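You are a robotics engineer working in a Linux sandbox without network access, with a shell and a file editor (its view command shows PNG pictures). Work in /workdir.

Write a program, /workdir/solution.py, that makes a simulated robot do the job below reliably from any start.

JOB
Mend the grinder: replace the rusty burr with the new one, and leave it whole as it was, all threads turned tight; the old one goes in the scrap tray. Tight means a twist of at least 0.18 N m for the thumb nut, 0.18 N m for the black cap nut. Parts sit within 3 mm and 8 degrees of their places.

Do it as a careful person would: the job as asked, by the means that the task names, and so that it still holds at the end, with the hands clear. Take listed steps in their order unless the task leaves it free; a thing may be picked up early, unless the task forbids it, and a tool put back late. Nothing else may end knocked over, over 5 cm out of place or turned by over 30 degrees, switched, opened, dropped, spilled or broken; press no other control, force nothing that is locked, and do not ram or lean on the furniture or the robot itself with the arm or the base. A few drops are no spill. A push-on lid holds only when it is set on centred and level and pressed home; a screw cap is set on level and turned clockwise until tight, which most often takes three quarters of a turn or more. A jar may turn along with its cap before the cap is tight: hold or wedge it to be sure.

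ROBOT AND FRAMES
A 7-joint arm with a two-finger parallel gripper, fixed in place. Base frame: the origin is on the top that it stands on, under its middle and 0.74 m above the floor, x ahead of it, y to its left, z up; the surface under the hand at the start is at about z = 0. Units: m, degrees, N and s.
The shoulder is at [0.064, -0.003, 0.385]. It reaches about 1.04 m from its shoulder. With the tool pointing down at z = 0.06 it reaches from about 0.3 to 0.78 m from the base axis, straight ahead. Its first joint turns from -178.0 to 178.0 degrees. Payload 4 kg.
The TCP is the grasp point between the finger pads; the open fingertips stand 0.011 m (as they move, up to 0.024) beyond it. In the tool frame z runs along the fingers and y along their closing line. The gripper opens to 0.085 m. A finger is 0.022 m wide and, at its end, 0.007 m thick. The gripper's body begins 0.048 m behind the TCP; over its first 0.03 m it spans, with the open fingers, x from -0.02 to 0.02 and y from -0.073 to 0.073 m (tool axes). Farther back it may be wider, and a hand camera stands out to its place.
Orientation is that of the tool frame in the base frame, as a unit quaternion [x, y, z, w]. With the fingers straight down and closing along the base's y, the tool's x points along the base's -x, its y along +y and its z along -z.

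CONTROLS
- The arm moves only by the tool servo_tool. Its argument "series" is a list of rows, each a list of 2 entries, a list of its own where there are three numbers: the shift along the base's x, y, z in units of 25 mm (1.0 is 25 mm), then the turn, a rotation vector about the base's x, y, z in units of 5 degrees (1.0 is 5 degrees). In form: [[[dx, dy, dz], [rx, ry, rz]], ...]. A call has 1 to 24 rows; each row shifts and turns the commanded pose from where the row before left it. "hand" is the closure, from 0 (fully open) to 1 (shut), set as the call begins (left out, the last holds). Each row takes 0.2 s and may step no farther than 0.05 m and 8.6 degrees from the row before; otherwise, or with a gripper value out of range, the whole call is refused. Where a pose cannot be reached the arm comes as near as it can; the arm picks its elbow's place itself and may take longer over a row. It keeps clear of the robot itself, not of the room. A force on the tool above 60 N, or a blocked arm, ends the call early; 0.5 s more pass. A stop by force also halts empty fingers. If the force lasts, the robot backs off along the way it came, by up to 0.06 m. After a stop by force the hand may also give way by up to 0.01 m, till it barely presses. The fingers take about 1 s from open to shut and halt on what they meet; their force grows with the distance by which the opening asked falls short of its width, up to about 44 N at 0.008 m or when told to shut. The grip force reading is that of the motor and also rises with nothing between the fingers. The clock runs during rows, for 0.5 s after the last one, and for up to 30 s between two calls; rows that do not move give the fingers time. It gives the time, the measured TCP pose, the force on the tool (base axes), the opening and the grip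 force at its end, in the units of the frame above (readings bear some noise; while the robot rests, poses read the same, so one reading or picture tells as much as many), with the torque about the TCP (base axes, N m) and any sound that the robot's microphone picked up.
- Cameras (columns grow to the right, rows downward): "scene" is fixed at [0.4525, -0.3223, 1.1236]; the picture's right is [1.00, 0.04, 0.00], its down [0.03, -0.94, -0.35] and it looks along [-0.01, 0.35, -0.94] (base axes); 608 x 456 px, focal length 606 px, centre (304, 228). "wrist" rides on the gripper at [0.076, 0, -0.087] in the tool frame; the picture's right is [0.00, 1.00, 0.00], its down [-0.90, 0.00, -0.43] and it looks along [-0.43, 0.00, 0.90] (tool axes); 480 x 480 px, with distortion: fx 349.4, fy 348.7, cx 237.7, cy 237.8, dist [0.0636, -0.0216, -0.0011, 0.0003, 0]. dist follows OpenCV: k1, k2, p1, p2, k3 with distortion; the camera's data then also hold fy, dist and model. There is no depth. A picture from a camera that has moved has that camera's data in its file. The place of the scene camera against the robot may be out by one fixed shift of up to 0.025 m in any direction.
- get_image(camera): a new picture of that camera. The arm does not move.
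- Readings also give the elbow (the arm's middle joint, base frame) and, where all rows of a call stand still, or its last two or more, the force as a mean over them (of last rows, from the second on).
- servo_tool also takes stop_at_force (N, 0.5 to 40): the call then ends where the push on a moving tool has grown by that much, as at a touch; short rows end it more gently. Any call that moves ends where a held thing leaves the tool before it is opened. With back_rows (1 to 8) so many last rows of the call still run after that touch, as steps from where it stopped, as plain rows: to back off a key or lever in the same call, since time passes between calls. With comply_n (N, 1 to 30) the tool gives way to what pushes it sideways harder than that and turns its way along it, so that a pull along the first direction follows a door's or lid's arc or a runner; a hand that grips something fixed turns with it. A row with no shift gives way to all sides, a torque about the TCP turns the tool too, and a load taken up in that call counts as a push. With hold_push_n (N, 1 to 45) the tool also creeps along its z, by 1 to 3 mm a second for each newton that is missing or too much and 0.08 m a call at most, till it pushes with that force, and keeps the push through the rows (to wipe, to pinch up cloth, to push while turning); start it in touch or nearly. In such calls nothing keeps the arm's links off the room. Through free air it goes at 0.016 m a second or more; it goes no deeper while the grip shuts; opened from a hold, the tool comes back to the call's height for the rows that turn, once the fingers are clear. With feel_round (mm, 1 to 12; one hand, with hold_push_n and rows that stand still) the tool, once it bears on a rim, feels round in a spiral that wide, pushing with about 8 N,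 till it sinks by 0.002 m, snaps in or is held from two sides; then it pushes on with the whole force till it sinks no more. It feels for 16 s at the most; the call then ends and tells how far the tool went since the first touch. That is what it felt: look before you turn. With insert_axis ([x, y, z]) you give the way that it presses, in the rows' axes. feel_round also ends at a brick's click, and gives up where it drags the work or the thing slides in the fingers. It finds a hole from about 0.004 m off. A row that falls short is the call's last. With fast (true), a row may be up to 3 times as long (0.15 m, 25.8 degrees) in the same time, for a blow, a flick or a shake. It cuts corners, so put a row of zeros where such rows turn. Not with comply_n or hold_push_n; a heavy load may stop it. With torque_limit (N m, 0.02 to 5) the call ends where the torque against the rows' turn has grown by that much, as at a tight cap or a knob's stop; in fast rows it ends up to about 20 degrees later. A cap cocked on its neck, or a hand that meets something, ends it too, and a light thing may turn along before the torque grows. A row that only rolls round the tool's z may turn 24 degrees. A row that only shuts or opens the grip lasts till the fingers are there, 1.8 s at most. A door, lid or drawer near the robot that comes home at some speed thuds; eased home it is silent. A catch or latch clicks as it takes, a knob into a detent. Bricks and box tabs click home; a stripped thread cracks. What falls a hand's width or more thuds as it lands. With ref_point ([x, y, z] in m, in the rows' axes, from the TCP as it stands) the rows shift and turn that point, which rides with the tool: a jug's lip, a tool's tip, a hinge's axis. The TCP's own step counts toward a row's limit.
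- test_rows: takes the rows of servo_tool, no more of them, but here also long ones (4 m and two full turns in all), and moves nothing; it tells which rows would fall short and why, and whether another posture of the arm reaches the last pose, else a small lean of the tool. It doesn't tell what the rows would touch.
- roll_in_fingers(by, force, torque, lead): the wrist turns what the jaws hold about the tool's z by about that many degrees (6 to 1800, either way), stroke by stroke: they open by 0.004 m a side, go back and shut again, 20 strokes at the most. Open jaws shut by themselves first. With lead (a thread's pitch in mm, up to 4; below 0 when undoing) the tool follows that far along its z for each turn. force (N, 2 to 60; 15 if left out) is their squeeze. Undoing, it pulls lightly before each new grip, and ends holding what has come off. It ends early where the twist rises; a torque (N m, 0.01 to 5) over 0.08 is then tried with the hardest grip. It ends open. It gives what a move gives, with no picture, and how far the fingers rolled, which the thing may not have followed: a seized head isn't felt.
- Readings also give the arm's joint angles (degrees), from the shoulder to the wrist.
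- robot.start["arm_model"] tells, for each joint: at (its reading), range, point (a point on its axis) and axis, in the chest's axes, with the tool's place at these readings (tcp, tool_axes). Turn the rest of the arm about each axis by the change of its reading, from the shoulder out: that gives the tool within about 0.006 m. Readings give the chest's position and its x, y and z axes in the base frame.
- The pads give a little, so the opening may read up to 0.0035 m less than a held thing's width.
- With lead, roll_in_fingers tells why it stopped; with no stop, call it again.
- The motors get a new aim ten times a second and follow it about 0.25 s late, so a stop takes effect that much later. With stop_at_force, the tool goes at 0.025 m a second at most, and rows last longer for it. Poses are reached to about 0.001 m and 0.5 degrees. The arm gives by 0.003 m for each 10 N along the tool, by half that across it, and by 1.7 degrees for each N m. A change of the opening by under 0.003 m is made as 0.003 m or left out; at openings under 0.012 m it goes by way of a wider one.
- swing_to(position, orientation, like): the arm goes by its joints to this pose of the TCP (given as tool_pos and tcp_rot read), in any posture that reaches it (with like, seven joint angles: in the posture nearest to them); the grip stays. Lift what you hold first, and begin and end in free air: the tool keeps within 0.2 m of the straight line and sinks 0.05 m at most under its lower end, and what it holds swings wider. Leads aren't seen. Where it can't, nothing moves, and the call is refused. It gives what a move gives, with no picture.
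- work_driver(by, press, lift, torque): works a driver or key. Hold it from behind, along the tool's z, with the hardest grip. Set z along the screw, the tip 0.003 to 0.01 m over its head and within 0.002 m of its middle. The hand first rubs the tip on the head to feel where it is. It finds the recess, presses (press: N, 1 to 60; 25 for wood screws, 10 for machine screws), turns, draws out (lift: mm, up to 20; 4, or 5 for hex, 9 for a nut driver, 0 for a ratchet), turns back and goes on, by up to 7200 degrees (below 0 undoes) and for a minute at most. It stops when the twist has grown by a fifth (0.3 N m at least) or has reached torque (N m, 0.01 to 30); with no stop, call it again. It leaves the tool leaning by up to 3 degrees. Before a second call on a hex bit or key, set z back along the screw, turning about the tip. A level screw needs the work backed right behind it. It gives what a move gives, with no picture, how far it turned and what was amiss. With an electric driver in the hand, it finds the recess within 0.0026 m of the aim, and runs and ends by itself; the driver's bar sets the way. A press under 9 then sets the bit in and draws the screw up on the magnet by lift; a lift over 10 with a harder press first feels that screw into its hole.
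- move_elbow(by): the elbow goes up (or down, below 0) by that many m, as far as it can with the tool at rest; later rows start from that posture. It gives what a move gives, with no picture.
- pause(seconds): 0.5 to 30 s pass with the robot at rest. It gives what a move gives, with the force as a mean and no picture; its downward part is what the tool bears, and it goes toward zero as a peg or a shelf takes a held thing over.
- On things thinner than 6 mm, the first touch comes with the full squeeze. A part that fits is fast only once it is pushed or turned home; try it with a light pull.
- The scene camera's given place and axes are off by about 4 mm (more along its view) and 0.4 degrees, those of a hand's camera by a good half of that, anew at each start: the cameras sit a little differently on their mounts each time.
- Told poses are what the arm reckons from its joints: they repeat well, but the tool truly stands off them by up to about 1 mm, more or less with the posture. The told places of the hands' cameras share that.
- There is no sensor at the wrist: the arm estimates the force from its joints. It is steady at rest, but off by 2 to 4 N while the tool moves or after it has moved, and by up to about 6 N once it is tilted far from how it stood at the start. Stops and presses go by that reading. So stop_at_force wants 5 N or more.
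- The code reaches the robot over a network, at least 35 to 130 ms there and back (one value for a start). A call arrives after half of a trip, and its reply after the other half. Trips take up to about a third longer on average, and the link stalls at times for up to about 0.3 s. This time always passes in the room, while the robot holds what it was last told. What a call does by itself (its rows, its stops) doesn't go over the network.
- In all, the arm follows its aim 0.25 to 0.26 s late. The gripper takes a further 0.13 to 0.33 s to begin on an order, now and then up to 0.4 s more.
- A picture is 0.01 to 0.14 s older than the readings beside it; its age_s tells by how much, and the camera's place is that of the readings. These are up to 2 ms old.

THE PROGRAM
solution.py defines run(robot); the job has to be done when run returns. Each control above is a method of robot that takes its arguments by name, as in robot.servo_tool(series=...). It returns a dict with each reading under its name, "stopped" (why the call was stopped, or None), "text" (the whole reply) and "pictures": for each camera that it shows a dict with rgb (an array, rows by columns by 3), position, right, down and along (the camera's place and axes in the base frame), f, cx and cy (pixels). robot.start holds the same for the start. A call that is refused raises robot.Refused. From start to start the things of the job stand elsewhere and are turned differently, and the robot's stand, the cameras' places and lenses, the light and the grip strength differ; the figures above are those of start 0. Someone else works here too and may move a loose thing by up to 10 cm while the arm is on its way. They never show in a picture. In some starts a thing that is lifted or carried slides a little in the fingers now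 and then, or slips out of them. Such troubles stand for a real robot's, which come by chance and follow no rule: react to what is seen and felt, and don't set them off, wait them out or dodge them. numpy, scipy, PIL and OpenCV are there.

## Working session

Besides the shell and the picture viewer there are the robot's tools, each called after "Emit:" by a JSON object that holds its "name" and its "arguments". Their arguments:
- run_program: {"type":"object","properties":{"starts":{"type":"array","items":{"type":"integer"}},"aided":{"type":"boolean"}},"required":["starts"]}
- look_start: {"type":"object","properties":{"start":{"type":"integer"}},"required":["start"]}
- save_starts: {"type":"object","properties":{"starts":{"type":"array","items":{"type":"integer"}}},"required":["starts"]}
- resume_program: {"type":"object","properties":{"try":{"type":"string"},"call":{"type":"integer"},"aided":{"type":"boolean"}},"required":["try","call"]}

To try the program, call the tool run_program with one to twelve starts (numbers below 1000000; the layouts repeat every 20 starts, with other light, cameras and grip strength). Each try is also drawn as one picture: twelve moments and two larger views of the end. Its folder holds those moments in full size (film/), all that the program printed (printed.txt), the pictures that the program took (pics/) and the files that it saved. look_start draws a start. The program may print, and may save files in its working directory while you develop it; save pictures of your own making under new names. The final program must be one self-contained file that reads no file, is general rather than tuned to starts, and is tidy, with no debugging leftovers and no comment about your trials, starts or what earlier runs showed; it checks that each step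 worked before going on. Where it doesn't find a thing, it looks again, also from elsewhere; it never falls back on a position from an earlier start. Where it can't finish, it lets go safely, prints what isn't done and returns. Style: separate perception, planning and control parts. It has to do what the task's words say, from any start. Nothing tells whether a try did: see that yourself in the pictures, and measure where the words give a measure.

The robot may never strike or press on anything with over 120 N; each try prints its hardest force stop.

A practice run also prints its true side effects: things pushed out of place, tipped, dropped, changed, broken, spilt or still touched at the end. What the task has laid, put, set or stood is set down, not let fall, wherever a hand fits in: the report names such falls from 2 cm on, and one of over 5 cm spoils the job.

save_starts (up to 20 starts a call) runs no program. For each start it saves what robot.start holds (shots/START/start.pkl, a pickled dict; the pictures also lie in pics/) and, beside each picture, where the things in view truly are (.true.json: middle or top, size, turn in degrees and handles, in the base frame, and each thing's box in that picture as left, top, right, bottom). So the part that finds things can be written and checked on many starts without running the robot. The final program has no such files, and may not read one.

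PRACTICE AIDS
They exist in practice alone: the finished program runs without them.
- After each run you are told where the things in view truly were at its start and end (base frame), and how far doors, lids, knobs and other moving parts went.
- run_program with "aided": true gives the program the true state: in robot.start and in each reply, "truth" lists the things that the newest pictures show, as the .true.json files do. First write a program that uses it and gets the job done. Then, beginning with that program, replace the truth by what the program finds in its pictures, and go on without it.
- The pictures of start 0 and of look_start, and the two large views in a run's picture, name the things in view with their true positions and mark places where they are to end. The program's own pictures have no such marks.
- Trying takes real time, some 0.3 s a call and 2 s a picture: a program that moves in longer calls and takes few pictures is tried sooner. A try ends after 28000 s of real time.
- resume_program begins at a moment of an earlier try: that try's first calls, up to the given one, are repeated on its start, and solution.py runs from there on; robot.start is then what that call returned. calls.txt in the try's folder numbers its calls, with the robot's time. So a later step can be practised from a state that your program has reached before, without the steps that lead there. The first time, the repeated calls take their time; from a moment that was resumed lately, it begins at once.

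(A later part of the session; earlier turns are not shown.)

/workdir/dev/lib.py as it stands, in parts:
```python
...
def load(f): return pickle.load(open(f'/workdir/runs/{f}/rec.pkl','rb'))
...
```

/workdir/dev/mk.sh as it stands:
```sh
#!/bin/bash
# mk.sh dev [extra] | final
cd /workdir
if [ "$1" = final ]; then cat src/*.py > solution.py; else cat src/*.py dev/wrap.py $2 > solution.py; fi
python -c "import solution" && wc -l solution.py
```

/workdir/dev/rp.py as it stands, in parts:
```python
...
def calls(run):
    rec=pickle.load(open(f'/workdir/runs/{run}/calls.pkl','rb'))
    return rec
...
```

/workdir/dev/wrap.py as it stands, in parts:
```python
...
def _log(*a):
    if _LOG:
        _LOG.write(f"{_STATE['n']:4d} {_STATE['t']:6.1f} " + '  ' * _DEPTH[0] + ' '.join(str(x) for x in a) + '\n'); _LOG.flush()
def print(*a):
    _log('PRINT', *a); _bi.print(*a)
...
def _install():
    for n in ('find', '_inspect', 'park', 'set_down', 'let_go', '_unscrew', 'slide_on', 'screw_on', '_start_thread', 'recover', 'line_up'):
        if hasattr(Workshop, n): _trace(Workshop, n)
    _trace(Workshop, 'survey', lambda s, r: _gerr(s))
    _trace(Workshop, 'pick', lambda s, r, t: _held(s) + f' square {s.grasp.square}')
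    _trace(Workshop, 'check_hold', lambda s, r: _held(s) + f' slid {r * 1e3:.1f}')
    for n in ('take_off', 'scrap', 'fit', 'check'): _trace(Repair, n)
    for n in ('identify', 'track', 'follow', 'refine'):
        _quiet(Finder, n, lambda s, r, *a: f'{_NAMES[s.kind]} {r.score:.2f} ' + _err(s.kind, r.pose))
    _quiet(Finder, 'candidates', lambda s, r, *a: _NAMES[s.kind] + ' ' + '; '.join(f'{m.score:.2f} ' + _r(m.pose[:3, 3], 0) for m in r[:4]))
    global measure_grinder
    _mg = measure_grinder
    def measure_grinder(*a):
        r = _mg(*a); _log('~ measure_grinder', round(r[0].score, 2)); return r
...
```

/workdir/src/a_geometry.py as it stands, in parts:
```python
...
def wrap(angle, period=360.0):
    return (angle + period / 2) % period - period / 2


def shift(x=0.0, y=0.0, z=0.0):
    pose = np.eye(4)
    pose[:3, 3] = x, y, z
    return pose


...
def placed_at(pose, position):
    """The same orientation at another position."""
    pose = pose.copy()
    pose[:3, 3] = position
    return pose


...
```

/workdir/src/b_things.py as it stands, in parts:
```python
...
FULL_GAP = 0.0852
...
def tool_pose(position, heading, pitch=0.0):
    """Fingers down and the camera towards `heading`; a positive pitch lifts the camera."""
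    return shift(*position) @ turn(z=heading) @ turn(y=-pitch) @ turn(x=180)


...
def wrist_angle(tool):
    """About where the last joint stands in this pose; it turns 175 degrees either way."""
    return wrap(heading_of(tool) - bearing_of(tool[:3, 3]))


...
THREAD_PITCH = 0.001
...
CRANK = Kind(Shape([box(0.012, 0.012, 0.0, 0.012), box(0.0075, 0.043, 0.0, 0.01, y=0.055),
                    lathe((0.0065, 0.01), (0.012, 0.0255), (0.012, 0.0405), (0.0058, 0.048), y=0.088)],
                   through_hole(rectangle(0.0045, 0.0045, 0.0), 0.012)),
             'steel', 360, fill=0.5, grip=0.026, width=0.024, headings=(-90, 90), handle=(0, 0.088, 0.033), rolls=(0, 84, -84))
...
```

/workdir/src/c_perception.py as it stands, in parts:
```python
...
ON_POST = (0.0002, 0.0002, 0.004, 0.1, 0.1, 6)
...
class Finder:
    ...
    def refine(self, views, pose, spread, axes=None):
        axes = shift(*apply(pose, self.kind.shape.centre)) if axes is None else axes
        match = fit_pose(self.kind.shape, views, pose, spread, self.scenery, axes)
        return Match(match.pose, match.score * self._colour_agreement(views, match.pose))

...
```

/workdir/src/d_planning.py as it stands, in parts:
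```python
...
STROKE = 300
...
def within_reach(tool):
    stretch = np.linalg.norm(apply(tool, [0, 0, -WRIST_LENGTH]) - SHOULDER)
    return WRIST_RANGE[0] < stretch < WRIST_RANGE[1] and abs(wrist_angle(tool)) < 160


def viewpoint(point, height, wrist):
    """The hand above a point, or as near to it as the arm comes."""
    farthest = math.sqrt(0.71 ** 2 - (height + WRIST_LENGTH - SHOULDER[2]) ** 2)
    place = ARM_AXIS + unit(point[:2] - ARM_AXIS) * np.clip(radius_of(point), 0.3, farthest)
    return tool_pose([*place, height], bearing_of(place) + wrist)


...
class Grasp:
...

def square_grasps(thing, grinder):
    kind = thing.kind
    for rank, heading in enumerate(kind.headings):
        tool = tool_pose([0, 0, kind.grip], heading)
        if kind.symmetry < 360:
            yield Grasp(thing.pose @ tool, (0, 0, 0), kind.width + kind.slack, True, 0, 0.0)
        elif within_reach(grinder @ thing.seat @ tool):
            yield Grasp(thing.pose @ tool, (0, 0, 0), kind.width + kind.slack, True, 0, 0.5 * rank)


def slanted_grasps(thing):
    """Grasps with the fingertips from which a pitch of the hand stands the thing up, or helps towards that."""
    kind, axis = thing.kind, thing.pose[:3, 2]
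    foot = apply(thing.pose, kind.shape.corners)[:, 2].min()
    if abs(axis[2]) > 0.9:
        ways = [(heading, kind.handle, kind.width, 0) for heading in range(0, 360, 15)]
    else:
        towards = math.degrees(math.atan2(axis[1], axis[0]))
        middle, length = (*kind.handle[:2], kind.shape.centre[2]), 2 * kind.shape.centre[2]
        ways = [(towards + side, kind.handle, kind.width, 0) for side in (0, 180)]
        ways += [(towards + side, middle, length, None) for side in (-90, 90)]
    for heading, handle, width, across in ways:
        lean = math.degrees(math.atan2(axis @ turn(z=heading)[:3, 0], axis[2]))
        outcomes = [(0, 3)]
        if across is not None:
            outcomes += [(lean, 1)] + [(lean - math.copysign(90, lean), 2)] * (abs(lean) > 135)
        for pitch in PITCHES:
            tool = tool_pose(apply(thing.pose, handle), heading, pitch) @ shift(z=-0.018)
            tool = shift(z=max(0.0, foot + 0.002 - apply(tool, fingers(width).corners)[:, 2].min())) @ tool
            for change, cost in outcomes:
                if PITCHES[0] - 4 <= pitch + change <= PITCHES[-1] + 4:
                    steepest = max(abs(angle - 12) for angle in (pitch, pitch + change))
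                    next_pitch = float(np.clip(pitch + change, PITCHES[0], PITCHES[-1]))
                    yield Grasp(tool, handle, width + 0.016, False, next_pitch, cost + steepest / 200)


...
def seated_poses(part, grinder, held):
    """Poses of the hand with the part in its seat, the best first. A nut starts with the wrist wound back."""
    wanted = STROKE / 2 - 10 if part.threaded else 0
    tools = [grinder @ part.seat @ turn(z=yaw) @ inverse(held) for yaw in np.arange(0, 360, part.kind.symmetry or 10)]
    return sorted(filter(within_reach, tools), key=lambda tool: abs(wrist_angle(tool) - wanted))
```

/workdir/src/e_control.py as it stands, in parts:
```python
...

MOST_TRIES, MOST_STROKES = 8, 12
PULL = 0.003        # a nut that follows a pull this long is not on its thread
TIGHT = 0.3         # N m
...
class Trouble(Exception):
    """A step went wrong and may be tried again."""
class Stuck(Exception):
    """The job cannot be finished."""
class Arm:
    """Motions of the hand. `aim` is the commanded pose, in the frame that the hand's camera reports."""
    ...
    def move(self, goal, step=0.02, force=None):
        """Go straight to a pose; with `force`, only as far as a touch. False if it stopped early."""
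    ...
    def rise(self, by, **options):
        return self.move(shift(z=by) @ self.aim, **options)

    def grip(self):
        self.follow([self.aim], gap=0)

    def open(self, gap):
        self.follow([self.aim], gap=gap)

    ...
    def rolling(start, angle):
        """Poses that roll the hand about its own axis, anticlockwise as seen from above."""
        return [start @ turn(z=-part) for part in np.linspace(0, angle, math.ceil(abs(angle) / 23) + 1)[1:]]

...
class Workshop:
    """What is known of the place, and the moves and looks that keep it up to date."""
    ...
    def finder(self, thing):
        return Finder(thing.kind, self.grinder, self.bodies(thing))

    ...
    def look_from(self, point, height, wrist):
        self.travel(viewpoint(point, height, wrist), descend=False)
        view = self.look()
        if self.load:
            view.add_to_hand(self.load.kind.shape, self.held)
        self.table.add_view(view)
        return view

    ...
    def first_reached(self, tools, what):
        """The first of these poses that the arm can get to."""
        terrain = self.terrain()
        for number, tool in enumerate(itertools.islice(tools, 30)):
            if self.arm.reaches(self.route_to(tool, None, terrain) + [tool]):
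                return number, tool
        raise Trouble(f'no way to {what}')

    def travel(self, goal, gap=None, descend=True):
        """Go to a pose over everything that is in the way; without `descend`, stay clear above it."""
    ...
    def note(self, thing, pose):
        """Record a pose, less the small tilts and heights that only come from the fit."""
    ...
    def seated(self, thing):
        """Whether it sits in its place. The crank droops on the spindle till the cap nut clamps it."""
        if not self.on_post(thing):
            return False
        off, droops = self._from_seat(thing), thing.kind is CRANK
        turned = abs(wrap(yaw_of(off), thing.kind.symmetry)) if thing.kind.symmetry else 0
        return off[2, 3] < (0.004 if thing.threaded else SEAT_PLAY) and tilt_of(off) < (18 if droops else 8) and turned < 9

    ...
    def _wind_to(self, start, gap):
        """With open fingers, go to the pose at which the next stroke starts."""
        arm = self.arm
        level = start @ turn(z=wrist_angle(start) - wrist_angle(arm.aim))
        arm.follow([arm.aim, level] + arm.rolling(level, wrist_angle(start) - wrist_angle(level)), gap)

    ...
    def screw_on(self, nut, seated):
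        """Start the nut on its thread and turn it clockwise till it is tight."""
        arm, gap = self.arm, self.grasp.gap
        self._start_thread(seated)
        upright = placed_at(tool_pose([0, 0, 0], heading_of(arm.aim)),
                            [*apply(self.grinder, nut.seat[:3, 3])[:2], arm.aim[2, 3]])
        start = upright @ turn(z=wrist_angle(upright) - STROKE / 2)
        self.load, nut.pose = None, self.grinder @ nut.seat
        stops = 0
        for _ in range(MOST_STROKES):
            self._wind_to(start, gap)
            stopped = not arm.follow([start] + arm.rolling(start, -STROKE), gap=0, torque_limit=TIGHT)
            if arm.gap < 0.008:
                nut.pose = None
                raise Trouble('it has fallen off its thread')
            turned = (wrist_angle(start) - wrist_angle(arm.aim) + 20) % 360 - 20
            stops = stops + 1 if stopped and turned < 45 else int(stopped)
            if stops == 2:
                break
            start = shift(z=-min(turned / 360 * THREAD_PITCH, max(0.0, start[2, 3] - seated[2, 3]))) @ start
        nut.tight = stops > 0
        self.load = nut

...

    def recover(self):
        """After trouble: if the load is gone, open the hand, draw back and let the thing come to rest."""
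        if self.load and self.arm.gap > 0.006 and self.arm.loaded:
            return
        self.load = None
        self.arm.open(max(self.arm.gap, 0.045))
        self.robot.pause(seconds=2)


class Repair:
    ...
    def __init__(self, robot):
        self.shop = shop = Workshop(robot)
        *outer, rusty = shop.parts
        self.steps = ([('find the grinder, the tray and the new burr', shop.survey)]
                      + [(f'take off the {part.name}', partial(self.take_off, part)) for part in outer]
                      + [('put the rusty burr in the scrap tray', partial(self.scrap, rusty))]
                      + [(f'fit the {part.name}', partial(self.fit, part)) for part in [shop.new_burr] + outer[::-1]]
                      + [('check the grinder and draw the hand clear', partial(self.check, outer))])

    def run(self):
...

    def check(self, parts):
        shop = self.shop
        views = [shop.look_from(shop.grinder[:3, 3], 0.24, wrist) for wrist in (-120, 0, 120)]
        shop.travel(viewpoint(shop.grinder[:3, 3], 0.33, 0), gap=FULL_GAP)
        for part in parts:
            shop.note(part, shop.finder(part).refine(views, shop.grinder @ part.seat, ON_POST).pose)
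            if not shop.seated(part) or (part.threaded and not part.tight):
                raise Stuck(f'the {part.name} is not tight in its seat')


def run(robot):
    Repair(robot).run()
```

```bash
cd /workdir; cat > dev/around.sh <<'E'
#!/bin/bash
# around.sh run pattern before after [nth]
n=$(grep -n "$2" /workdir/runs/$1/log.txt | sed -n "${5:-1}p" | cut -d: -f1)
sed -n "$((n-$3)),$((n+$4))p" /workdir/runs/$1/log.txt | grep -v "\. pic" | sed 's/  */ /g; s/\.0\([],]\)/\1/g; s/stop_at_force/saf/; s/ (0.0s)//; s/stopped in //' | cut -c1-${W:-185}
E
chmod +x dev/around.sh; dev/around.sh 013_start4 PRINT 7 22; echo; dev/around.sh 013_start15 PRINT 6 22; echo;  dev/around.sh 012_start0 PRINT 7 16; grep -h "slid [2-9]\|slid [0-9][0-9]\|slid inf" runs/013_*/log.txt
```

```text
 227 534.0 ~ follow new burr 0.51 at [449,160,199] yaw 90 tilt 0.3 ERR [-0.3,0.3,-0.4] dyaw 0.1 truetilt 0
 227 534.0 = held [-0.2,-0.1,49.9] crook 0.4 slid 0.3
 228 535.2 . servo 3 d[0.6,-0.5,-9.9] r[0,0,-0] {'saf': 8} -> p[450.5,160.2,220.8] h60 F[1.5,-0.2,-1.7] Tz-0.08 g24.8 J-35,15 
 229 535.2 SLIDE_ON new burr
 230 540.2 . servo 24 d[0,0,-47.9] r[0,0,0] {'saf': 6} -> p[450.4,160.3,182.8] h60 F[1.1,0.6,0.5] Tz-0.08 g5.6 J-32,12 STOP row 20: the held thing left the tool; the commanded pose is 
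 230 540.2 PRINT Trouble while trying to fit the new burr: it slipped out of the fingers.
 230 540.2 RECOVER
 231 541.7 . servo 1 d[0,0,0] r[0,0,0] {'hand': 0.47} -> p[450.4,160.3,182.8] h60 F[1.2,0.6,-0.1] Tz0.02 g45.2 J-32,12 
 232 544.3 . pause 0 d[0,0,0] r[0,0,0] {'seconds': 2} -> p[450.4,160.3,182.8] h60 F[1.2,0.5,-0.1] Tz0.02 g45.2 J-32,12 
 232 544.3 FIT new burr
 232 544.3 FIND new burr
 233 545.8 . servo 5 d[0,0,67.5] r[-0,-0,0] -> p[450.6,160.7,250.7] h60 F[0.6,1.1,-1] Tz-0.31 g45.2 J-36,17 
 234 545.8 ~ candidates new burr 0.27 [465,185,152]; 0.20 [380,329,22]; 0.16 [110,94,22]; 0.06 [342,192,22] (0.8s)
 234 545.8 _INSPECT new burr
 235 548.4 . servo 5 d[9.1,8,6.8] r[-0,-0,18] -> p[459.5,168.4,257.4] h78 F[1.9,0.1,-1.2] Tz-0.15 g45.2 J-40,32 
 237 552.3 . servo 16 d[-0.2,0,0.1] r[-0,0,-110] -> p[459.3,168.5,257.1] h-32 F[1.4,-1.2,0.3] Tz-0.16 g45.2 J-12,-61 
 238 552.3 ~ identify new burr 0.50 at [449,160,88] yaw 86 tilt 0.0 ERR [-1.2,-0.4,0] dyaw -3.5 truetilt 0 (8.0s)
 238 552.3 FIT hopper
 238 552.3 PICK hopper
 240 564.6 . servo 15 d[180.9,158.7,-136.8] r[0,-0,46] {'hand': 0.6} -> p[640.1,326.8,120.4] h14 F[1.5,0.5,-1.6] Tz-0.18 g34.4 J-18,-24 
 241 564.6 ~ track grinder hopper 0.58 at [639,327,30] yaw 14 tilt 0.2 ERR [-0.9,0.1,-0] dyaw 0.2 truetilt 0
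 243 565.8 . servo 2 d[-0.1,0.5,-10.3] r[0,0,0] -> p[639.8,327.7,110.5] h15 F[1.7,1.5,-0.3] Tz-0.11 g34.4 J-18,-23 
 244 568.1 . servo 4 d[0,0,-40] r[0,0,0] {'saf': 8} -> p[640.2,327.3,70.8] h15 F[2.3,0.3,-0.5] Tz-0.08 g34.4 J-19,-24 

 342 855.4 . servo 2 d[0,0,0] r[0,0,0] -> p[368.2,-431,66.3] h-51 F[1.2,-2.4,1.5] Tz0.1 g49.6 J-28,-25 
 343 857.8 . servo 3 d[0,0,-40] r[0,0,0] {'saf': 8} -> p[368.5,-431.1,26.3] h-51 F[0.2,-0.6,2.3] Tz0.0 g49.6 J-26,-26 
 344 857.8 ~ track black collar 0.00 at [376,-441,7] yaw 136 tilt 0.0 ERR [-30.9,25.5,0] dyaw 0.0 truetilt 0
 345 858.8 . servo 1 d[0,0,0] r[0,0,0] {'hand': 0.41} -> p[368.5,-431.1,26.6] h-51 F[0.1,-0.6,2.3] Tz0.02 g49.6 J-26,-26 
 346 861.2 . servo 4 d[0.2,0.4,40.4] r[0,0,-0] {'saf': 15} -> p[368,-431.3,67.1] h-51 F[0.3,-1.9,-0.3] Tz-0.02 g49.6 J-29,-25 
 346 861.2 PRINT Trouble while trying to fit the collar: it is not where it was expected.
 346 861.2 RECOVER
 347 862.0 . servo 1 d[0,0,0] r[0,0,0] {'hand': 0.42} -> p[368.2,-431.3,67] h-51 F[0.2,-1.7,-0.2] Tz-0.04 g49.6 J-29,-25 
 348 864.6 . pause 0 d[0,0,0] r[0,0,0] {'seconds': 2} -> p[368.2,-431.3,67.1] h-51 F[0.4,-1.8,-0.4] Tz-0.02 g49.6 J-29,-25 
 348 864.6 FIT collar
 348 864.6 FIND collar
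 349 867.0 . servo 9 d[0,0,183.5] r[0,0,0] -> p[368.5,-430.4,250.7] h-51 F[2.1,-1.8,0.5] Tz-0.01 g49.6 J-38,-18 
 350 867.0 ~ candidates black collar 0.72 [407,-465,0]; 0.21 [414,-468,17]; 0.20 [410,-472,17]; 0.08 [107,-46,17] (0.5s)
 350 867.0 _INSPECT collar
 351 870.1 . servo 9 d[38.7,-34.9,-156.2] r[-0,-0,53] -> p[407.6,-466.1,94.7] h2 F[0.7,-0.7,1.2] Tz-0.07 g49.6 J-42,25 
 353 874.1 . servo 16 d[-0,0.4,0.1] r[-0,-0,-110] -> p[408,-465.6,94.1] h-108 F[-0.6,-0.9,1.8] Tz-0.13 g49.6 J-18,-69 
 354 874.1 ~ identify black collar 0.68 at [407,-465,7] yaw -1 tilt 0.0 ERR [-0.1,0.9,0] dyaw 0.0 truetilt 0 (0.6s)
 354 874.1 PICK collar
 356 876.3 . servo 3 d[-0.5,-0.1,-17.2] r[0,0,3] {'hand': 0.41} -> p[407.2,-465.7,77.1] h-106 F[-0.2,-2.2,0.8] Tz0.03 g49.6 J-18,-67 
 357 876.3 ~ track black collar 0.72 at [407,-465,7] yaw 2 tilt 0.0 ERR [-0.1,0.8,0] dyaw 0.0 truetilt 0
 359 877.6 . servo 2 d[0.2,-0.1,-10.4] r[0,-0,3] -> p[407.1,-465.8,66.4] h-103 F[-0.4,-1.7,0.9] Tz-0.15 g49.6 J-18,-64 
 360 880.0 . servo 3 d[0,0,-40] r[0,0,0] {'saf': 8} -> p[407.1,-465.9,26.9] h-103 F[0.6,-1.8,3.1] Tz0.0 g49.6 J-17,-64 
 361 880.0 ~ track black collar 0.68 at [407,-465,7] yaw 4 tilt 0.0 ERR [0.1,1.2,0] dyaw 0.0 truetilt 0

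 166 448.8 . servo 6 d[0,0,8] r[0,0,0] {'saf': 8} -> p[535.1,160.4,126.7] h169 F[0.4,-0.3,1.7] Tz-0.11 g24.8 J-52,107 
 166 448.8 = held [-0.7,-0.4,34.3] crook 0.8 square True
 166 448.8 PARK
 168 448.8 SET_DOWN
 169 450.4 . servo 2 d[0,0,8.4] r[0,0,0] {'saf': 20} -> p[534.6,160.2,135.4] h169 F[1.2,-0.7,-0.1] Tz0.01 g24.8 J-53,107 
 170 454.1 . servo 22 d[86.4,5,-61.8] r[1,0,-152] -> p[598.1,164.4,100.1] h57 F[0.9,0.3,2.7] Tz0.04 g0.0 J-27,19 STOP row 16: the held thing left the tool; the commanded pose is 
 170 454.1 PRINT Trouble while trying to take off the right thumb nut: it slipped out of the fingers.
 170 454.1 RECOVER
 171 455.7 . servo 1 d[0,0,0] r[0,0,0] {'hand': 0.47} -> p[597.8,164.3,100] h57 F[0.9,0.1,2.1] Tz0.0 g44.4 J-27,19 
 172 458.4 . pause 0 d[0,0,0] r[0,0,0] {'seconds': 2} -> p[597.8,164.3,100] h57 F[0.9,0,2] Tz0.0 g44.4 J-27,19 
 172 458.4 TAKE_OFF right thumb nut
 172 458.4 FIND right thumb nut
 173 459.4 . servo 2 d[0,0,16.6] r[0,0,0] -> p[598.2,164.3,117] h57 F[0.5,0.5,1.1] Tz-0.12 g44.4 J-28,20 
 174 461.6 . servo 8 d[0,0,133.5] r[-0,-0,-0] -> p[598,164.2,249.8] h57 F[0.4,-0.1,1.7] Tz-0.18 g44.4 J-31,24 
 175 461.6 ~ candidates thumb nut 0.63 [589,164,0] (0.1s)
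 175 461.6 _INSPECT right thumb nut
 176 464.2 . servo 8 d[-8.3,-0,-126.8] r[-0,0,15] -> p[589.3,164.6,123.4] h72 F[1.4,-0.5,2.6] Tz0.14 g44.4 J-31,31 
 178 468.3 . servo 16 d[-0.2,-0.3,-2.9] r[-0,-0,-110] -> p[589.2,165,120.6] h-38 F[0.4,0.6,2.7] Tz0.13 g44.4 J-4,-58 
 179 468.3 ~ identify thumb nut 0.75 at [590,164,11] yaw -1 tilt 0.2 ERR [-0.4,-0.3,0] dyaw 0.0 truetilt 0 (0.6s)
 179 468.3 TAKE_OFF hopper
 396  918.6       = held [0.1,0.0,25.8] crook 0.1 slid 2.6
 128  350.1         = held [0.5,0.1,30.2] crook 0.2 slid 3.6
 186  488.9         = held [-0.1,-0.2,76.0] crook 0.6 slid 6.2
 207  525.0       = held [0.2,-0.1,52.6] crook 0.3 slid 2.8
 186  493.7         = held [6.9,-0.2,69.5] crook 8.1 slid 4.5
  55  166.9         = held [0.4,-0.0,25.8] crook 0.2 slid 2.0
  74  190.8         = held [-0.8,0.2,25.4] crook 1.3 slid 2.5
 129  347.4         = held [0.3,-0.1,31.3] crook 0.4 slid 2.7
 186  475.0         = held [0.3,0.0,75.2] crook 0.2 slid 5.5
 129  343.5         = held [-0.3,-0.1,36.3] crook 0.0 slid 2.0
  76  198.4         = held [-0.4,-0.0,27.9] crook 3.5 slid 6.5
```

```bash
cd /workdir; python - <<'E'
import pickle,glob
for r in sorted(glob.glob('runs/013_*')):
    rec=pickle.load(open(r+'/calls.pkl','rb'))
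    g=[x[2]['grasp_force'] for x in rec if isinstance(x[2],dict) and 'grasp_force' in x[2]]
    print(r[9:],max(g),end='; ')
E
echo; for s in 1 8 15 9; do grep -B3 -A2 "feel_round" runs/013_start$s/log.txt | grep -v "\. pic" | sed 's/  */ /g; s/\.0\([],]\)/\1/g; s/stop_at_force/saf/; s/stopped in //' | cut -c1-150; echo; done; grep -h -B1 "slid [3-9]" runs/013_*/log.txt | cut -c1-170
```

```text
start0 44.8; start1 38.5; start10 45.5; start15 35.7; start2 41.6; start3 40.7; start4 39.4; start5 41.5; start6 36.5; start7 42.7; start8 31.7; start9 39.7; 
 364 900.2 SLIDE_ON collar
 365 903.5 . servo 24 d[0,0,-46.1] r[0,0,0] {'saf': 6} -> p[500.9,288,180.1] h34 F[-1.3,0,1.3] Tz0.12 g32.3 J-13,-8 STOP row 13: the force on the tool
 366 907.1 . servo 2 d[0,0,0] r[0,0,0] {'hold_push_n': 8, 'feel_round': 3} -> p[500.8,288.4,157] h33 F[-0.5,-1.1,-0.6] Tz-0.03 g32.3 J-12,-9 STOP row 
 367 908.4 . servo 5 d[0,0,-6.6] r[0,0,0] {'saf': 6} -> p[500.7,288.5,157] h34 F[-0.7,-1.1,-0.4] Tz-0.06 g32.3 J-12,-9 STOP row 3: the force on the to
 367 908.4 LET_GO
--
 384 928.8 SLIDE_ON crank
 385 932.4 . servo 19 d[0,0,-34.4] r[0,0,0] {'saf': 6} -> p[501.3,288.7,179.1] h90 F[-0.7,-0.1,-0.2] Tz0.07 g23.9 J-28,37 STOP row 13: the force on th
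 386 936.1 . servo 2 d[0,0,0] r[0,0,0] {'hold_push_n': 8, 'feel_round': 3} -> p[501,288.1,169.7] h90 F[-0.6,0.4,-0.8] Tz-0.1 g23.9 J-28,37 STOP row 2:
 387 937.4 . servo 4 d[0,0,-5.6] r[0,0,0] {'saf': 6} -> p[501,288.2,169.7] h90 F[-0.4,0.4,-0.6] Tz-0.08 g23.9 J-28,37 STOP row 3: the force on the too
 387 937.4 LET_GO

 360 883.0 SLIDE_ON collar
 361 886.4 . servo 24 d[0,0,-46.1] r[0,0,0] {'saf': 6} -> p[560.4,-148.1,179.8] h-15 F[2.2,-0.7,-1.5] Tz-0.01 g33.2 J-5,-2 STOP row 13: the force on t
 362 897.1 . servo 2 d[0,0,0] r[0,0,0] {'hold_push_n': 8, 'feel_round': 3} -> p[557.7,-148.9,156.7] h-15 F[2,0.8,-1.6] Tz-0.05 g31.5 J-5,-2 STOP row 2
 363 898.3 . servo 4 d[0,0,-5.9] r[0,0,0] {'saf': 6} -> p[557.6,-148.7,156.7] h-15 F[2.2,0.4,-2.2] Tz-0.05 g31.5 J-5,-1 STOP row 3: the force on the t
 363 898.3 LET_GO
--
 381 918.9 SLIDE_ON crank
 382 922.1 . servo 18 d[0,0,-33.6] r[0,0,0] {'saf': 6} -> p[560.1,-148.1,180.6] h45 F[-0.5,-2.3,1.9] Tz0.04 g23.9 J-19,48 STOP row 11: the force on th
 383 926.3 . servo 2 d[0,0,0] r[0,0,0] {'hold_push_n': 8, 'feel_round': 3} -> p[558.6,-148.1,170.4] h45 F[0.2,-1.1,0.7] Tz0.03 g23.9 J-19,48 STOP row 
 384 927.6 . servo 5 d[0,0,-6.1] r[0,0,0] {'saf': 6} -> p[558.6,-148.1,170.4] h45 F[0.2,-0.4,0.5] Tz0.03 g23.9 J-19,48 STOP row 4: the force on the to
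 384 927.6 LET_GO

 391 916.4 SLIDE_ON crank
 392 919.5 . servo 18 d[0,0,-33.8] r[0,0,0] {'saf': 6} -> p[239.7,-500.5,179] h0 F[-0.9,-1.3,2.2] Tz0.0 g24.1 J-47,38 STOP row 12: the force on the to
 393 926.3 . servo 2 d[0,0,0] r[0,0,0] {'hold_push_n': 8, 'feel_round': 3} -> p[239.5,-499,170.2] h-0 F[1.3,-1.2,2.4] Tz-0.02 g24.1 J-46,37 STOP row 2
 394 927.6 . servo 5 d[0,0,-6.7] r[0,0,0] {'saf': 6} -> p[239,-499.1,170.2] h-0 F[1,-0.8,2.8] Tz-0.03 g24.1 J-46,38 STOP row 4: the force on the tool 
 394 927.6 LET_GO

 382 931.2 SLIDE_ON crank
 383 934.5 . servo 18 d[0,0,-33.8] r[0,0,0] {'saf': 6} -> p[500.7,289.6,179.3] h90 F[-1.3,-1.6,1.2] Tz0.17 g24.0 J-22,41 STOP row 12: the force on the
 384 937.0 . servo 2 d[0,0,0] r[0,0,0] {'hold_push_n': 8, 'feel_round': 3} -> p[500.3,289.7,170.1] h90 F[-1.3,-0.9,1] Tz-0.01 g24.0 J-22,41 STOP row 2
 385 938.4 . servo 5 d[0,0,-6.6] r[0,0,0] {'saf': 6} -> p[500.1,289.7,170.1] h90 F[-1.9,-1,1.2] Tz0.04 g24.0 J-22,41 STOP row 4: the force on the tool
 385 938.4 LET_GO

 128  350.1         ~ follow thumb nut 0.57 at [675.0,238.0,55.0] yaw 171 tilt 0.3 ERR [1.2,0.6,2.6] dyaw 0.0 truetilt 1 (0.0s)
 128  350.1         = held [0.5,0.1,30.2] crook 0.2 slid 3.6
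--
 186  488.9         ~ follow grinder hopper 0.54 at [585.0,381.0,64.0] yaw 5 tilt 0.3 ERR [0.2,0.1,-0.6] dyaw 0.2 truetilt 0 (1.5s)
 186  488.9         = held [-0.1,-0.2,76.0] crook 0.6 slid 6.2
--
 186  493.7         ~ follow grinder hopper 0.53 at [9.0,-378.0,70.0] yaw 84 tilt 8.3 ERR [-0.4,-0.0,-0.1] dyaw 0.7 truetilt 8 (1.7s)
 186  493.7         = held [6.9,-0.2,69.5] crook 8.1 slid 4.5
--
 186  475.0         ~ follow grinder hopper 0.51 at [639.0,327.0,65.0] yaw 14 tilt 0.2 ERR [-0.7,-0.3,-0.5] dyaw 0.4 truetilt 0 (0.0s)
 186  475.0         = held [0.3,0.0,75.2] crook 0.2 slid 5.5
--
  76  198.4         ~ follow grinder crank 0.40 at [457.0,147.0,60.0] yaw 96 tilt 3.6 ERR [-0.9,-0.1,0.7] dyaw -0.1 truetilt 5 (1.1s)
  76  198.4         = held [-0.4,-0.0,27.9] crook 3.5 slid 6.5
```

View /workdir/runs/013_start5/film.png

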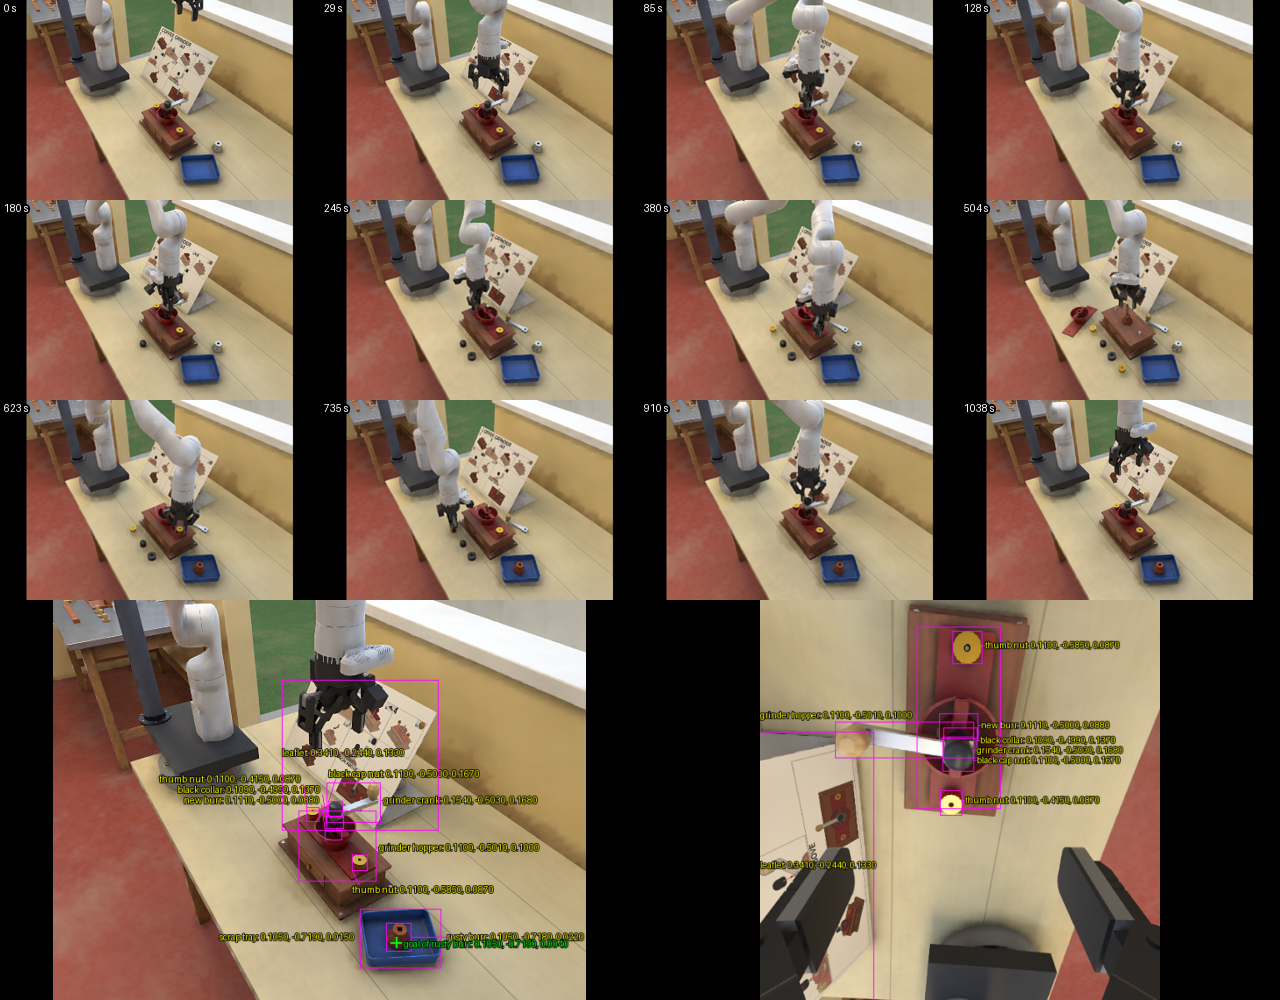

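```bash
cd /workdir; grep -h "= grinder" runs/013_*/log.txt | cut -c16-; W=150 dev/around.sh 013_start8 "FIT collar" 0 32;  W=150 dev/around.sh 013_start8 "_UNSCREW" 6 6
```

```text
 grinder [449.8,159.2,-0.2] yaw -0.6 camerr [-1.4,0.7,-3.4] scene [-6.9,-3.6,-0.2] ERR [-0.2,-0.8] -0.6
 grinder [501.1,289.2,0.5] yaw -180.0 camerr [1.0,-1.5,1.1] scene [1.9,0.0,0.5] ERR [1.1,-0.8] 0.0
 grinder [449.8,160.3,-0.3] yaw 0.4 camerr [0.2,-0.1,3.8] scene [6.0,-2.6,-0.3] ERR [-0.2,0.3] 0.4
 grinder [239.6,-499.5,-0.3] yaw 90.4 camerr [-2.8,0.1,-2.3] scene [8.1,23.5,-0.3] ERR [-0.4,0.5] 0.4
 grinder [549.7,290.1,-0.1] yaw 179.7 camerr [0.2,-1.0,-1.8] scene [0.6,0.3,-0.1] ERR [-0.3,0.1] -0.3
 grinder [550.2,339.5,-0.6] yaw -179.8 camerr [-1.4,0.5,-2.9] scene [-3.5,-1.4,-0.6] ERR [0.2,-0.5] 0.2
 grinder [449.1,160.1,-0.2] yaw 0.0 camerr [-1.3,-0.4,-2.7] scene [-7.7,1.4,-0.2] ERR [-0.9,0.1] 0.0
 grinder [110.2,-499.6,0.6] yaw -89.8 camerr [0.6,-1.2,-0.9] scene [-9.2,-3.8,0.6] ERR [0.2,0.4] 0.2
 grinder [550.0,60.1,-0.1] yaw -0.5 camerr [0.6,2.1,-0.2] scene [6.7,-5.8,-0.1] ERR [-0.0,0.1] -0.5
 grinder [500.9,289.2,-0.8] yaw -179.9 camerr [-1.9,1.3,-1.3] scene [1.2,-23.8,-0.8] ERR [0.9,-0.8] 0.1
 grinder [560.4,-147.6,0.8] yaw 135.1 camerr [0.8,2.7,1.1] scene [22.1,-2.5,0.8] ERR [1.4,0.4] 0.1
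 grinder [499.6,289.5,-0.1] yaw -180.0 camerr [-0.6,2.0,-2.8] scene [6.8,8.9,-0.1] ERR [-0.4,-0.5] 0.0
 346 864.8 FIT collar
 346 864.8 PICK collar
 348 870.1 . servo 16 d[-53.7,246.5,-84.9] r[-0,-0,-89] {'hand': 0.41} -> p[565.6,37.9,76.1] h18 F[1.9,-2.1,-0.8] Tz-0.03 g50.4 J-10,3 
 349 870.1 ~ track black collar 0.58 at [566,39,7] yaw 156 tilt 0.0 ERR [0.3,1.3,0] dyaw 0.0 truetilt 0
 351 871.9 . servo 4 d[0.2,1.3,-9.5] r[-0,0,-12] -> p[566.4,39.2,66.5] h6 F[1.7,-1.8,1] Tz0.03 g50.4 J-6,-6 
 352 874.3 . servo 4 d[0,0,-40] r[0,0,0] {'saf': 8} -> p[565.8,39.1,26.8] h6 F[1.2,-1.5,-1.7] Tz0.05 g50.4 J-6,-6 
 353 874.3 ~ track black collar 0.54 at [566,39,7] yaw 156 tilt 0.0 ERR [-0.1,1.1,0] dyaw 0.0 truetilt 0
 354 875.9 . servo 1 d[0,0,0] r[0,0,0] {'hand': 1.0} -> p[565.9,38.8,27] h6 F[1,-1.4,-1.5] Tz0.06 g33.2 J-6,-6 
 354 875.9 = held [-0.8,0,26.8] crook 0.2 square True
 354 875.9 LINE_UP collar
 356 878.4 . servo 4 d[0,0,40] r[0,0,0] {'saf': 20} -> p[566.3,39.3,67.1] h6 F[2.6,-0.1,-1.9] Tz-0.1 g33.2 J-8,-7 
 357 881.4 . servo 12 d[-5.5,-186.9,141.8] r[0,0,-21] -> p[560.2,-148.2,208.8] h-15 F[2.5,-1,-1.1] Tz-0.12 g33.2 J-5,-1 
 357 881.4 CHECK_HOLD
 358 881.4 ~ follow black collar 0.51 at [560,-147,189] yaw 135 tilt 0.3 ERR [0.1,0.7,-0] dyaw 0.0 truetilt 0
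 358 881.4 = held [-0.8,-0.1,26.8] crook 0.1 slid 0.1
 359 883.0 . servo 4 d[0.3,-0.2,-10.1] r[-0,-0,0] {'saf': 8} -> p[560.4,-147.8,198.9] h-15 F[1.4,-0.7,-1.5] Tz-0.11 g33.2 J-5,-2 
 360 883.0 SLIDE_ON collar
 361 886.4 . servo 24 d[0,0,-46.1] r[0,0,0] {'saf': 6} -> p[560.4,-148.1,179.8] h-15 F[2.2,-0.7,-1.5] Tz-0.01 g33.2 J-5,-2 STOP row 13: the force on t
 362 897.1 . servo 2 d[0,0,0] r[0,0,0] {'hold_push_n': 8, 'feel_round': 3} -> p[557.7,-148.9,156.7] h-15 F[2,0.8,-1.6] Tz-0.05 g31.5 J-5,-2 STOP row 2
 363 898.3 . servo 4 d[0,0,-5.9] r[0,0,0] {'saf': 6} -> p[557.6,-148.7,156.7] h-15 F[2.2,0.4,-2.2] Tz-0.05 g31.5 J-5,-1 STOP row 3: the force on the t
 363 898.3 LET_GO
 364 899.5 . servo 1 d[0,0,0] r[0,0,0] {'hand': 0.41} -> p[557.7,-148.8,156.6] h-15 F[2.3,0.2,-2.4] Tz-0.04 g49.6 J-5,-1 
 365 901.4 . servo 6 d[-0.7,-0.1,50] r[0,0,0] -> p[557.3,-148.7,207.2] h-15 F[1.8,0.4,-1.2] Tz-0.09 g49.6 J-5,-1 
 366 901.4 ~ follow black collar 0.47 at [560,-148,138] yaw 133 tilt 0.1 ERR [1.2,0.7,1.1] dyaw 0.0 truetilt 0
 366 901.4 FIT crank
 366 901.4 PICK crank
 368 902.8 . servo 2 d[0,0,7.5] r[0,0,0] -> p[556.5,-148.8,214.2] h-15 F[1.7,0.1,-1.7] Tz-0.04 g49.6 J-5,-1 
 369 906.4 . servo 13 d[142.3,132.4,-138.3] r[-0,1,14] {'hand': 0.53} -> p[699.5,-16.8,76] h-1 F[1.4,0.4,-1.4] Tz-0.03 g39.7 J-6,-3 
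 29 59.1 . servo 2 d[0,0,-1.8] r[0,0,0] {'saf': 10} -> p[559.7,-148.4,224.9] h-1 F[1.8,-0.2,1] Tz0.01 g37.6 J-1,15 
 30 60.1 . servo 2 d[0,0,0] r[0,0,0] -> p[559.7,-148.4,225.2] h-1 F[1.7,-0.3,1] Tz0.01 g37.6 J-1,15 
 31 62.5 . servo 4 d[0,0,-40] r[0,0,0] {'saf': 8} -> p[559.6,-148.5,185.4] h-1 F[0.7,-2.1,-0.5] Tz0.02 g37.6 J-1,15 
 32 62.5 ~ follow black cap nut 0.62 at [560,-148,168] yaw 134 tilt 0.0 ERR [1.5,0.5,0.9] dyaw 0.0 truetilt 0
 33 64.1 . servo 1 d[0,0,0] r[0,0,0] {'hand': 1.0} -> p[559.7,-148.1,185.7] h-1 F[0.7,-0.7,-0.6] Tz0.04 g26.9 J-1,15 
 33 64.1 _UNSCREW cap nut
 34 67.8 . servo 10 d[0,0,0] r[-0,1,-166] {'hand': 0.55} -> p[560.1,-148.1,185.8] h-167 F[1.7,-1.6,-1.6] Tz-0.05 g38.0 J68,-107 
 35 74.0 . servo 18 d[0,0,3.8] r[1,-1,300] {'hand': 1.0} -> p[559.6,-148.8,187.2] h133 F[1,-1.9,-7] Tz-0.07 g26.5 J-68,106 
 36 80.0 . servo 16 d[0,0,-3] r[-1,1,-300] {'hand': 0.55} -> p[559.6,-148.1,186] h-167 F[2.4,-1.3,0.6] Tz0.1 g38.0 J64,-110 
 37 86.2 . servo 18 d[0,0,3.8] r[1,-1,300] {'hand': 1.0} -> p[559.7,-148.6,187.6] h133 F[1,-3.8,-5.8] Tz0.01 g26.5 J-58,112 
 38 92.3 . servo 16 d[0,0,-3] r[-1,1,-300] {'hand': 0.55} -> p[560.1,-147.9,187.1] h-167 F[1.6,0.7,-2.5] Tz-0.02 g38.4 J65,-109 
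 39 98.4 . servo 18 d[0,0,3.8] r[1,-1,300] {'hand': 1.0} -> p[559.7,-148.9,188.6] h133 F[1.3,-1,-6.1] Tz-0.06 g26.9 J-66,108 
```

```bash
cd /workdir; python - <<'E'
p='src/e_control.py'; s=open(p).read()
old=s[s.index("        stops = 0\n        for _ in range(MOST_STROKES):"):s.index("    def recover(self):")]
new='''        refusals = 0
        for _ in range(MOST_STROKES):
            self._wind_to(start, gap)
            stopped = not arm.follow([start] + arm.rolling(start, -STROKE), gap=0, torque_limit=TIGHT)
            if arm.gap < 0.008:
                nut.pose = None
                raise Trouble('it has fallen off its thread')
            turned = (wrist_angle(start) - wrist_angle(arm.aim) + 20) % 360 - 20
            refusals = refusals + 1 if stopped and turned < 45 else 0
            nut.tight = refusals == 3
            if nut.tight:
                break
            start = shift(z=-min(turned / 360 * THREAD_PITCH, max(0.0, start[2, 3] - seated[2, 3]))) @ start
        self.load = nut

    def _start_thread(self, seated):
        """Press the nut on its post and turn it, till it holds against a light pull."""
        arm, above = self.arm, self.arm.aim
        for attempt in range(5):
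            arm.move(placed_at(arm.aim, [*arm.aim[:2, 3], seated[2, 3]]), step=0.001, force=6)
            if attempt > 1:
                arm.follow([arm.aim] * 2, hold_push_n=8, feel_round=3)
            pressed = shift(z=-0.002) @ arm.aim
            arm.follow([pressed] + arm.rolling(pressed, STROKE / 2 - wrist_angle(pressed)))
            arm.follow(arm.rolling(arm.aim, -STROKE), torque_limit=TIGHT)
            low = placed_at(arm.aim, [*arm.aim[:2, 3], arm.height])
            arm.follow([shift(z=PULL) @ low] * 3)
            if arm.height - low[2, 3] < PULL / 2:
                arm.move(low)
                return
        arm.move(placed_at(arm.aim, [*arm.aim[:2, 3], above[2, 3]]), force=20)
        raise Trouble('it does not take the thread')

'''
s=s.replace(old,new)
s=s.replace("MOST_TRIES, MOST_STROKES = 8, 12","MOST_TRIES, MOST_STROKES = 8, 20")
s=s.replace('''        """Start the nut on its thread and turn it clockwise till it is tight."""
''','''        """Start the nut on its thread and turn it clockwise till it is tight.

        The torque reading is noisy, so the nut has to refuse three strokes in a row.
        """
''')
old=s[s.index("    def check(self, parts):"):s.index("def run(robot):")]
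new='''    def straighten(self, crank):
        """The cap nut drags the crank to the end of its play. Closing the fingers on the knob centres it."""
        shop, arm = self.shop, self.shop.arm
        seat, gap = shop.grinder @ crank.seat, 0.046
        tools = sorted((seat @ tool_pose([0, CRANK.handle[1], 0.052], heading) for heading in (-90, 90)),
                       key=lambda tool: abs(wrist_angle(tool)))
        shop.travel(shop.first_reached(tools, 'the knob')[1], gap)
        arm.grip()
        arm.open(gap)
        arm.rise(0.04)

    def check(self, parts):
        shop = self.shop
        views = [shop.look_from(shop.grinder[:3, 3], 0.24, wrist) for wrist in (-120, 0, 120)]
        shop.travel(viewpoint(shop.grinder[:3, 3], 0.33, 0), gap=FULL_GAP)
        for part in parts:
            seat = shop.grinder @ part.seat
            match = shop.finder(part).refine(views, part.pose, ON_POST, seat)
            shop.note(part, match.pose)
            if match.score < part.kind.sure / 2 or not shop.seated(part) or (part.threaded and not part.tight):
                raise Stuck(f'the {part.name} is not tight in its seat')


'''
s=s.replace(old,new)
s=s.replace("""                      + [('check the grinder and draw""","""                      + [('set the crank straight', partial(self.straighten, outer[1]))]
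                      + [('check the grinder and draw""")
open(p,'w').write(s)
p='src/d_planning.py'; s=open(p).read()
old=s[s.index("def square_grasps"):s.index("def slanted_grasps")]
new='''def square_grasps(thing, grinder):
    """Grasps along the axis. The hopper and the crank should go back the way round that they were."""
    kind = thing.kind
    for heading in kind.headings:
        tool = tool_pose([0, 0, kind.grip], heading)
        same_way = kind.symmetry < 180 or within_reach(grinder @ thing.seat @ tool)
        if same_way or kind.symmetry == 180:
            cost = 0.5 * (not same_way) + 0.5 * (kind is CRANK and heading > 0)
            yield Grasp(thing.pose @ tool, (0, 0, 0), kind.width + kind.slack, True, 0, cost)


'''
s=s.replace(old,new)
s=s.replace("""    return sorted(filter(within_reach, tools), key=lambda tool: abs(wrist_angle(tool) - wanted))""",
"""    if part.kind.symmetry < 180:
        tools.sort(key=lambda tool: abs(wrist_angle(tool) - wanted))
    return list(filter(within_reach, tools))""")
open(p,'w').write(s)
p='dev/wrap.py'; s=open(p).read()
s=s.replace("('take_off', 'scrap', 'fit', 'check')","('take_off', 'scrap', 'fit', 'straighten', 'check')")
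open(p,'w').write(s)
E
cat > dev/drop.py <<'E'


# ---- fault injection: let go of the load at a random row ----
_CHANCE, _SKIP = 0.5, ()
_plain_install = _install
def _install():
    _plain_install()
    st = dict(rows=None, done=set(), rng=None, phase='')
    pick, follow = Workshop.pick, Arm.follow
    def my_pick(self, thing):
        if st['rng'] is None: st['rng'] = np.random.default_rng(int(self.robot.start['pictures']['scene']['rgb'].sum()))
        fresh = self.load is not thing
        pick(self, thing)
        key = (thing.name, self.new_burr.pose is not None and self.seated(self.new_burr))
        if fresh:
            st['rows'] = None
            if key not in st['done'] and thing.name not in _SKIP and st['rng'].random() < _CHANCE:
                st['rows'] = st['rng'].uniform(0.02, 0.26)
            st['done'].add(key)
    def my_follow(self, poses, gap=None, **options):
        if self.loaded and st['rows'] is not None and gap is None and 'hold_push_n' not in options:
            way = np.cumsum([np.linalg.norm((b - a)[:3, 3]) for a, b in zip([self.aim] + poses, poses)])
            if way[-1] > st['rows']:
                k = int(np.searchsorted(way, st['rows'])); st['rows'] = None
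                if not follow(self, poses[:k + 1], **options): return False
                _log('INJECTED DROP')
                follow(self, [self.aim], gap=self.gap + 0.014); follow(self, [self.aim], gap=0)
                if self.gap < 0.006: raise Trouble('it slipped out of the fingers')
                self.loaded = True
                return follow(self, poses[k + 1:], **options) if poses[k + 1:] else True
            st['rows'] -= way[-1]
        if 'torque_limit' in options or gap is not None and self.loaded: st['rows'] = None
        return follow(self, poses, gap, **options)
    Workshop.pick, Arm.follow = my_pick, my_follow
E
dev/mk.sh dev dev/drop.py
```

```text
1727 solution.py
```

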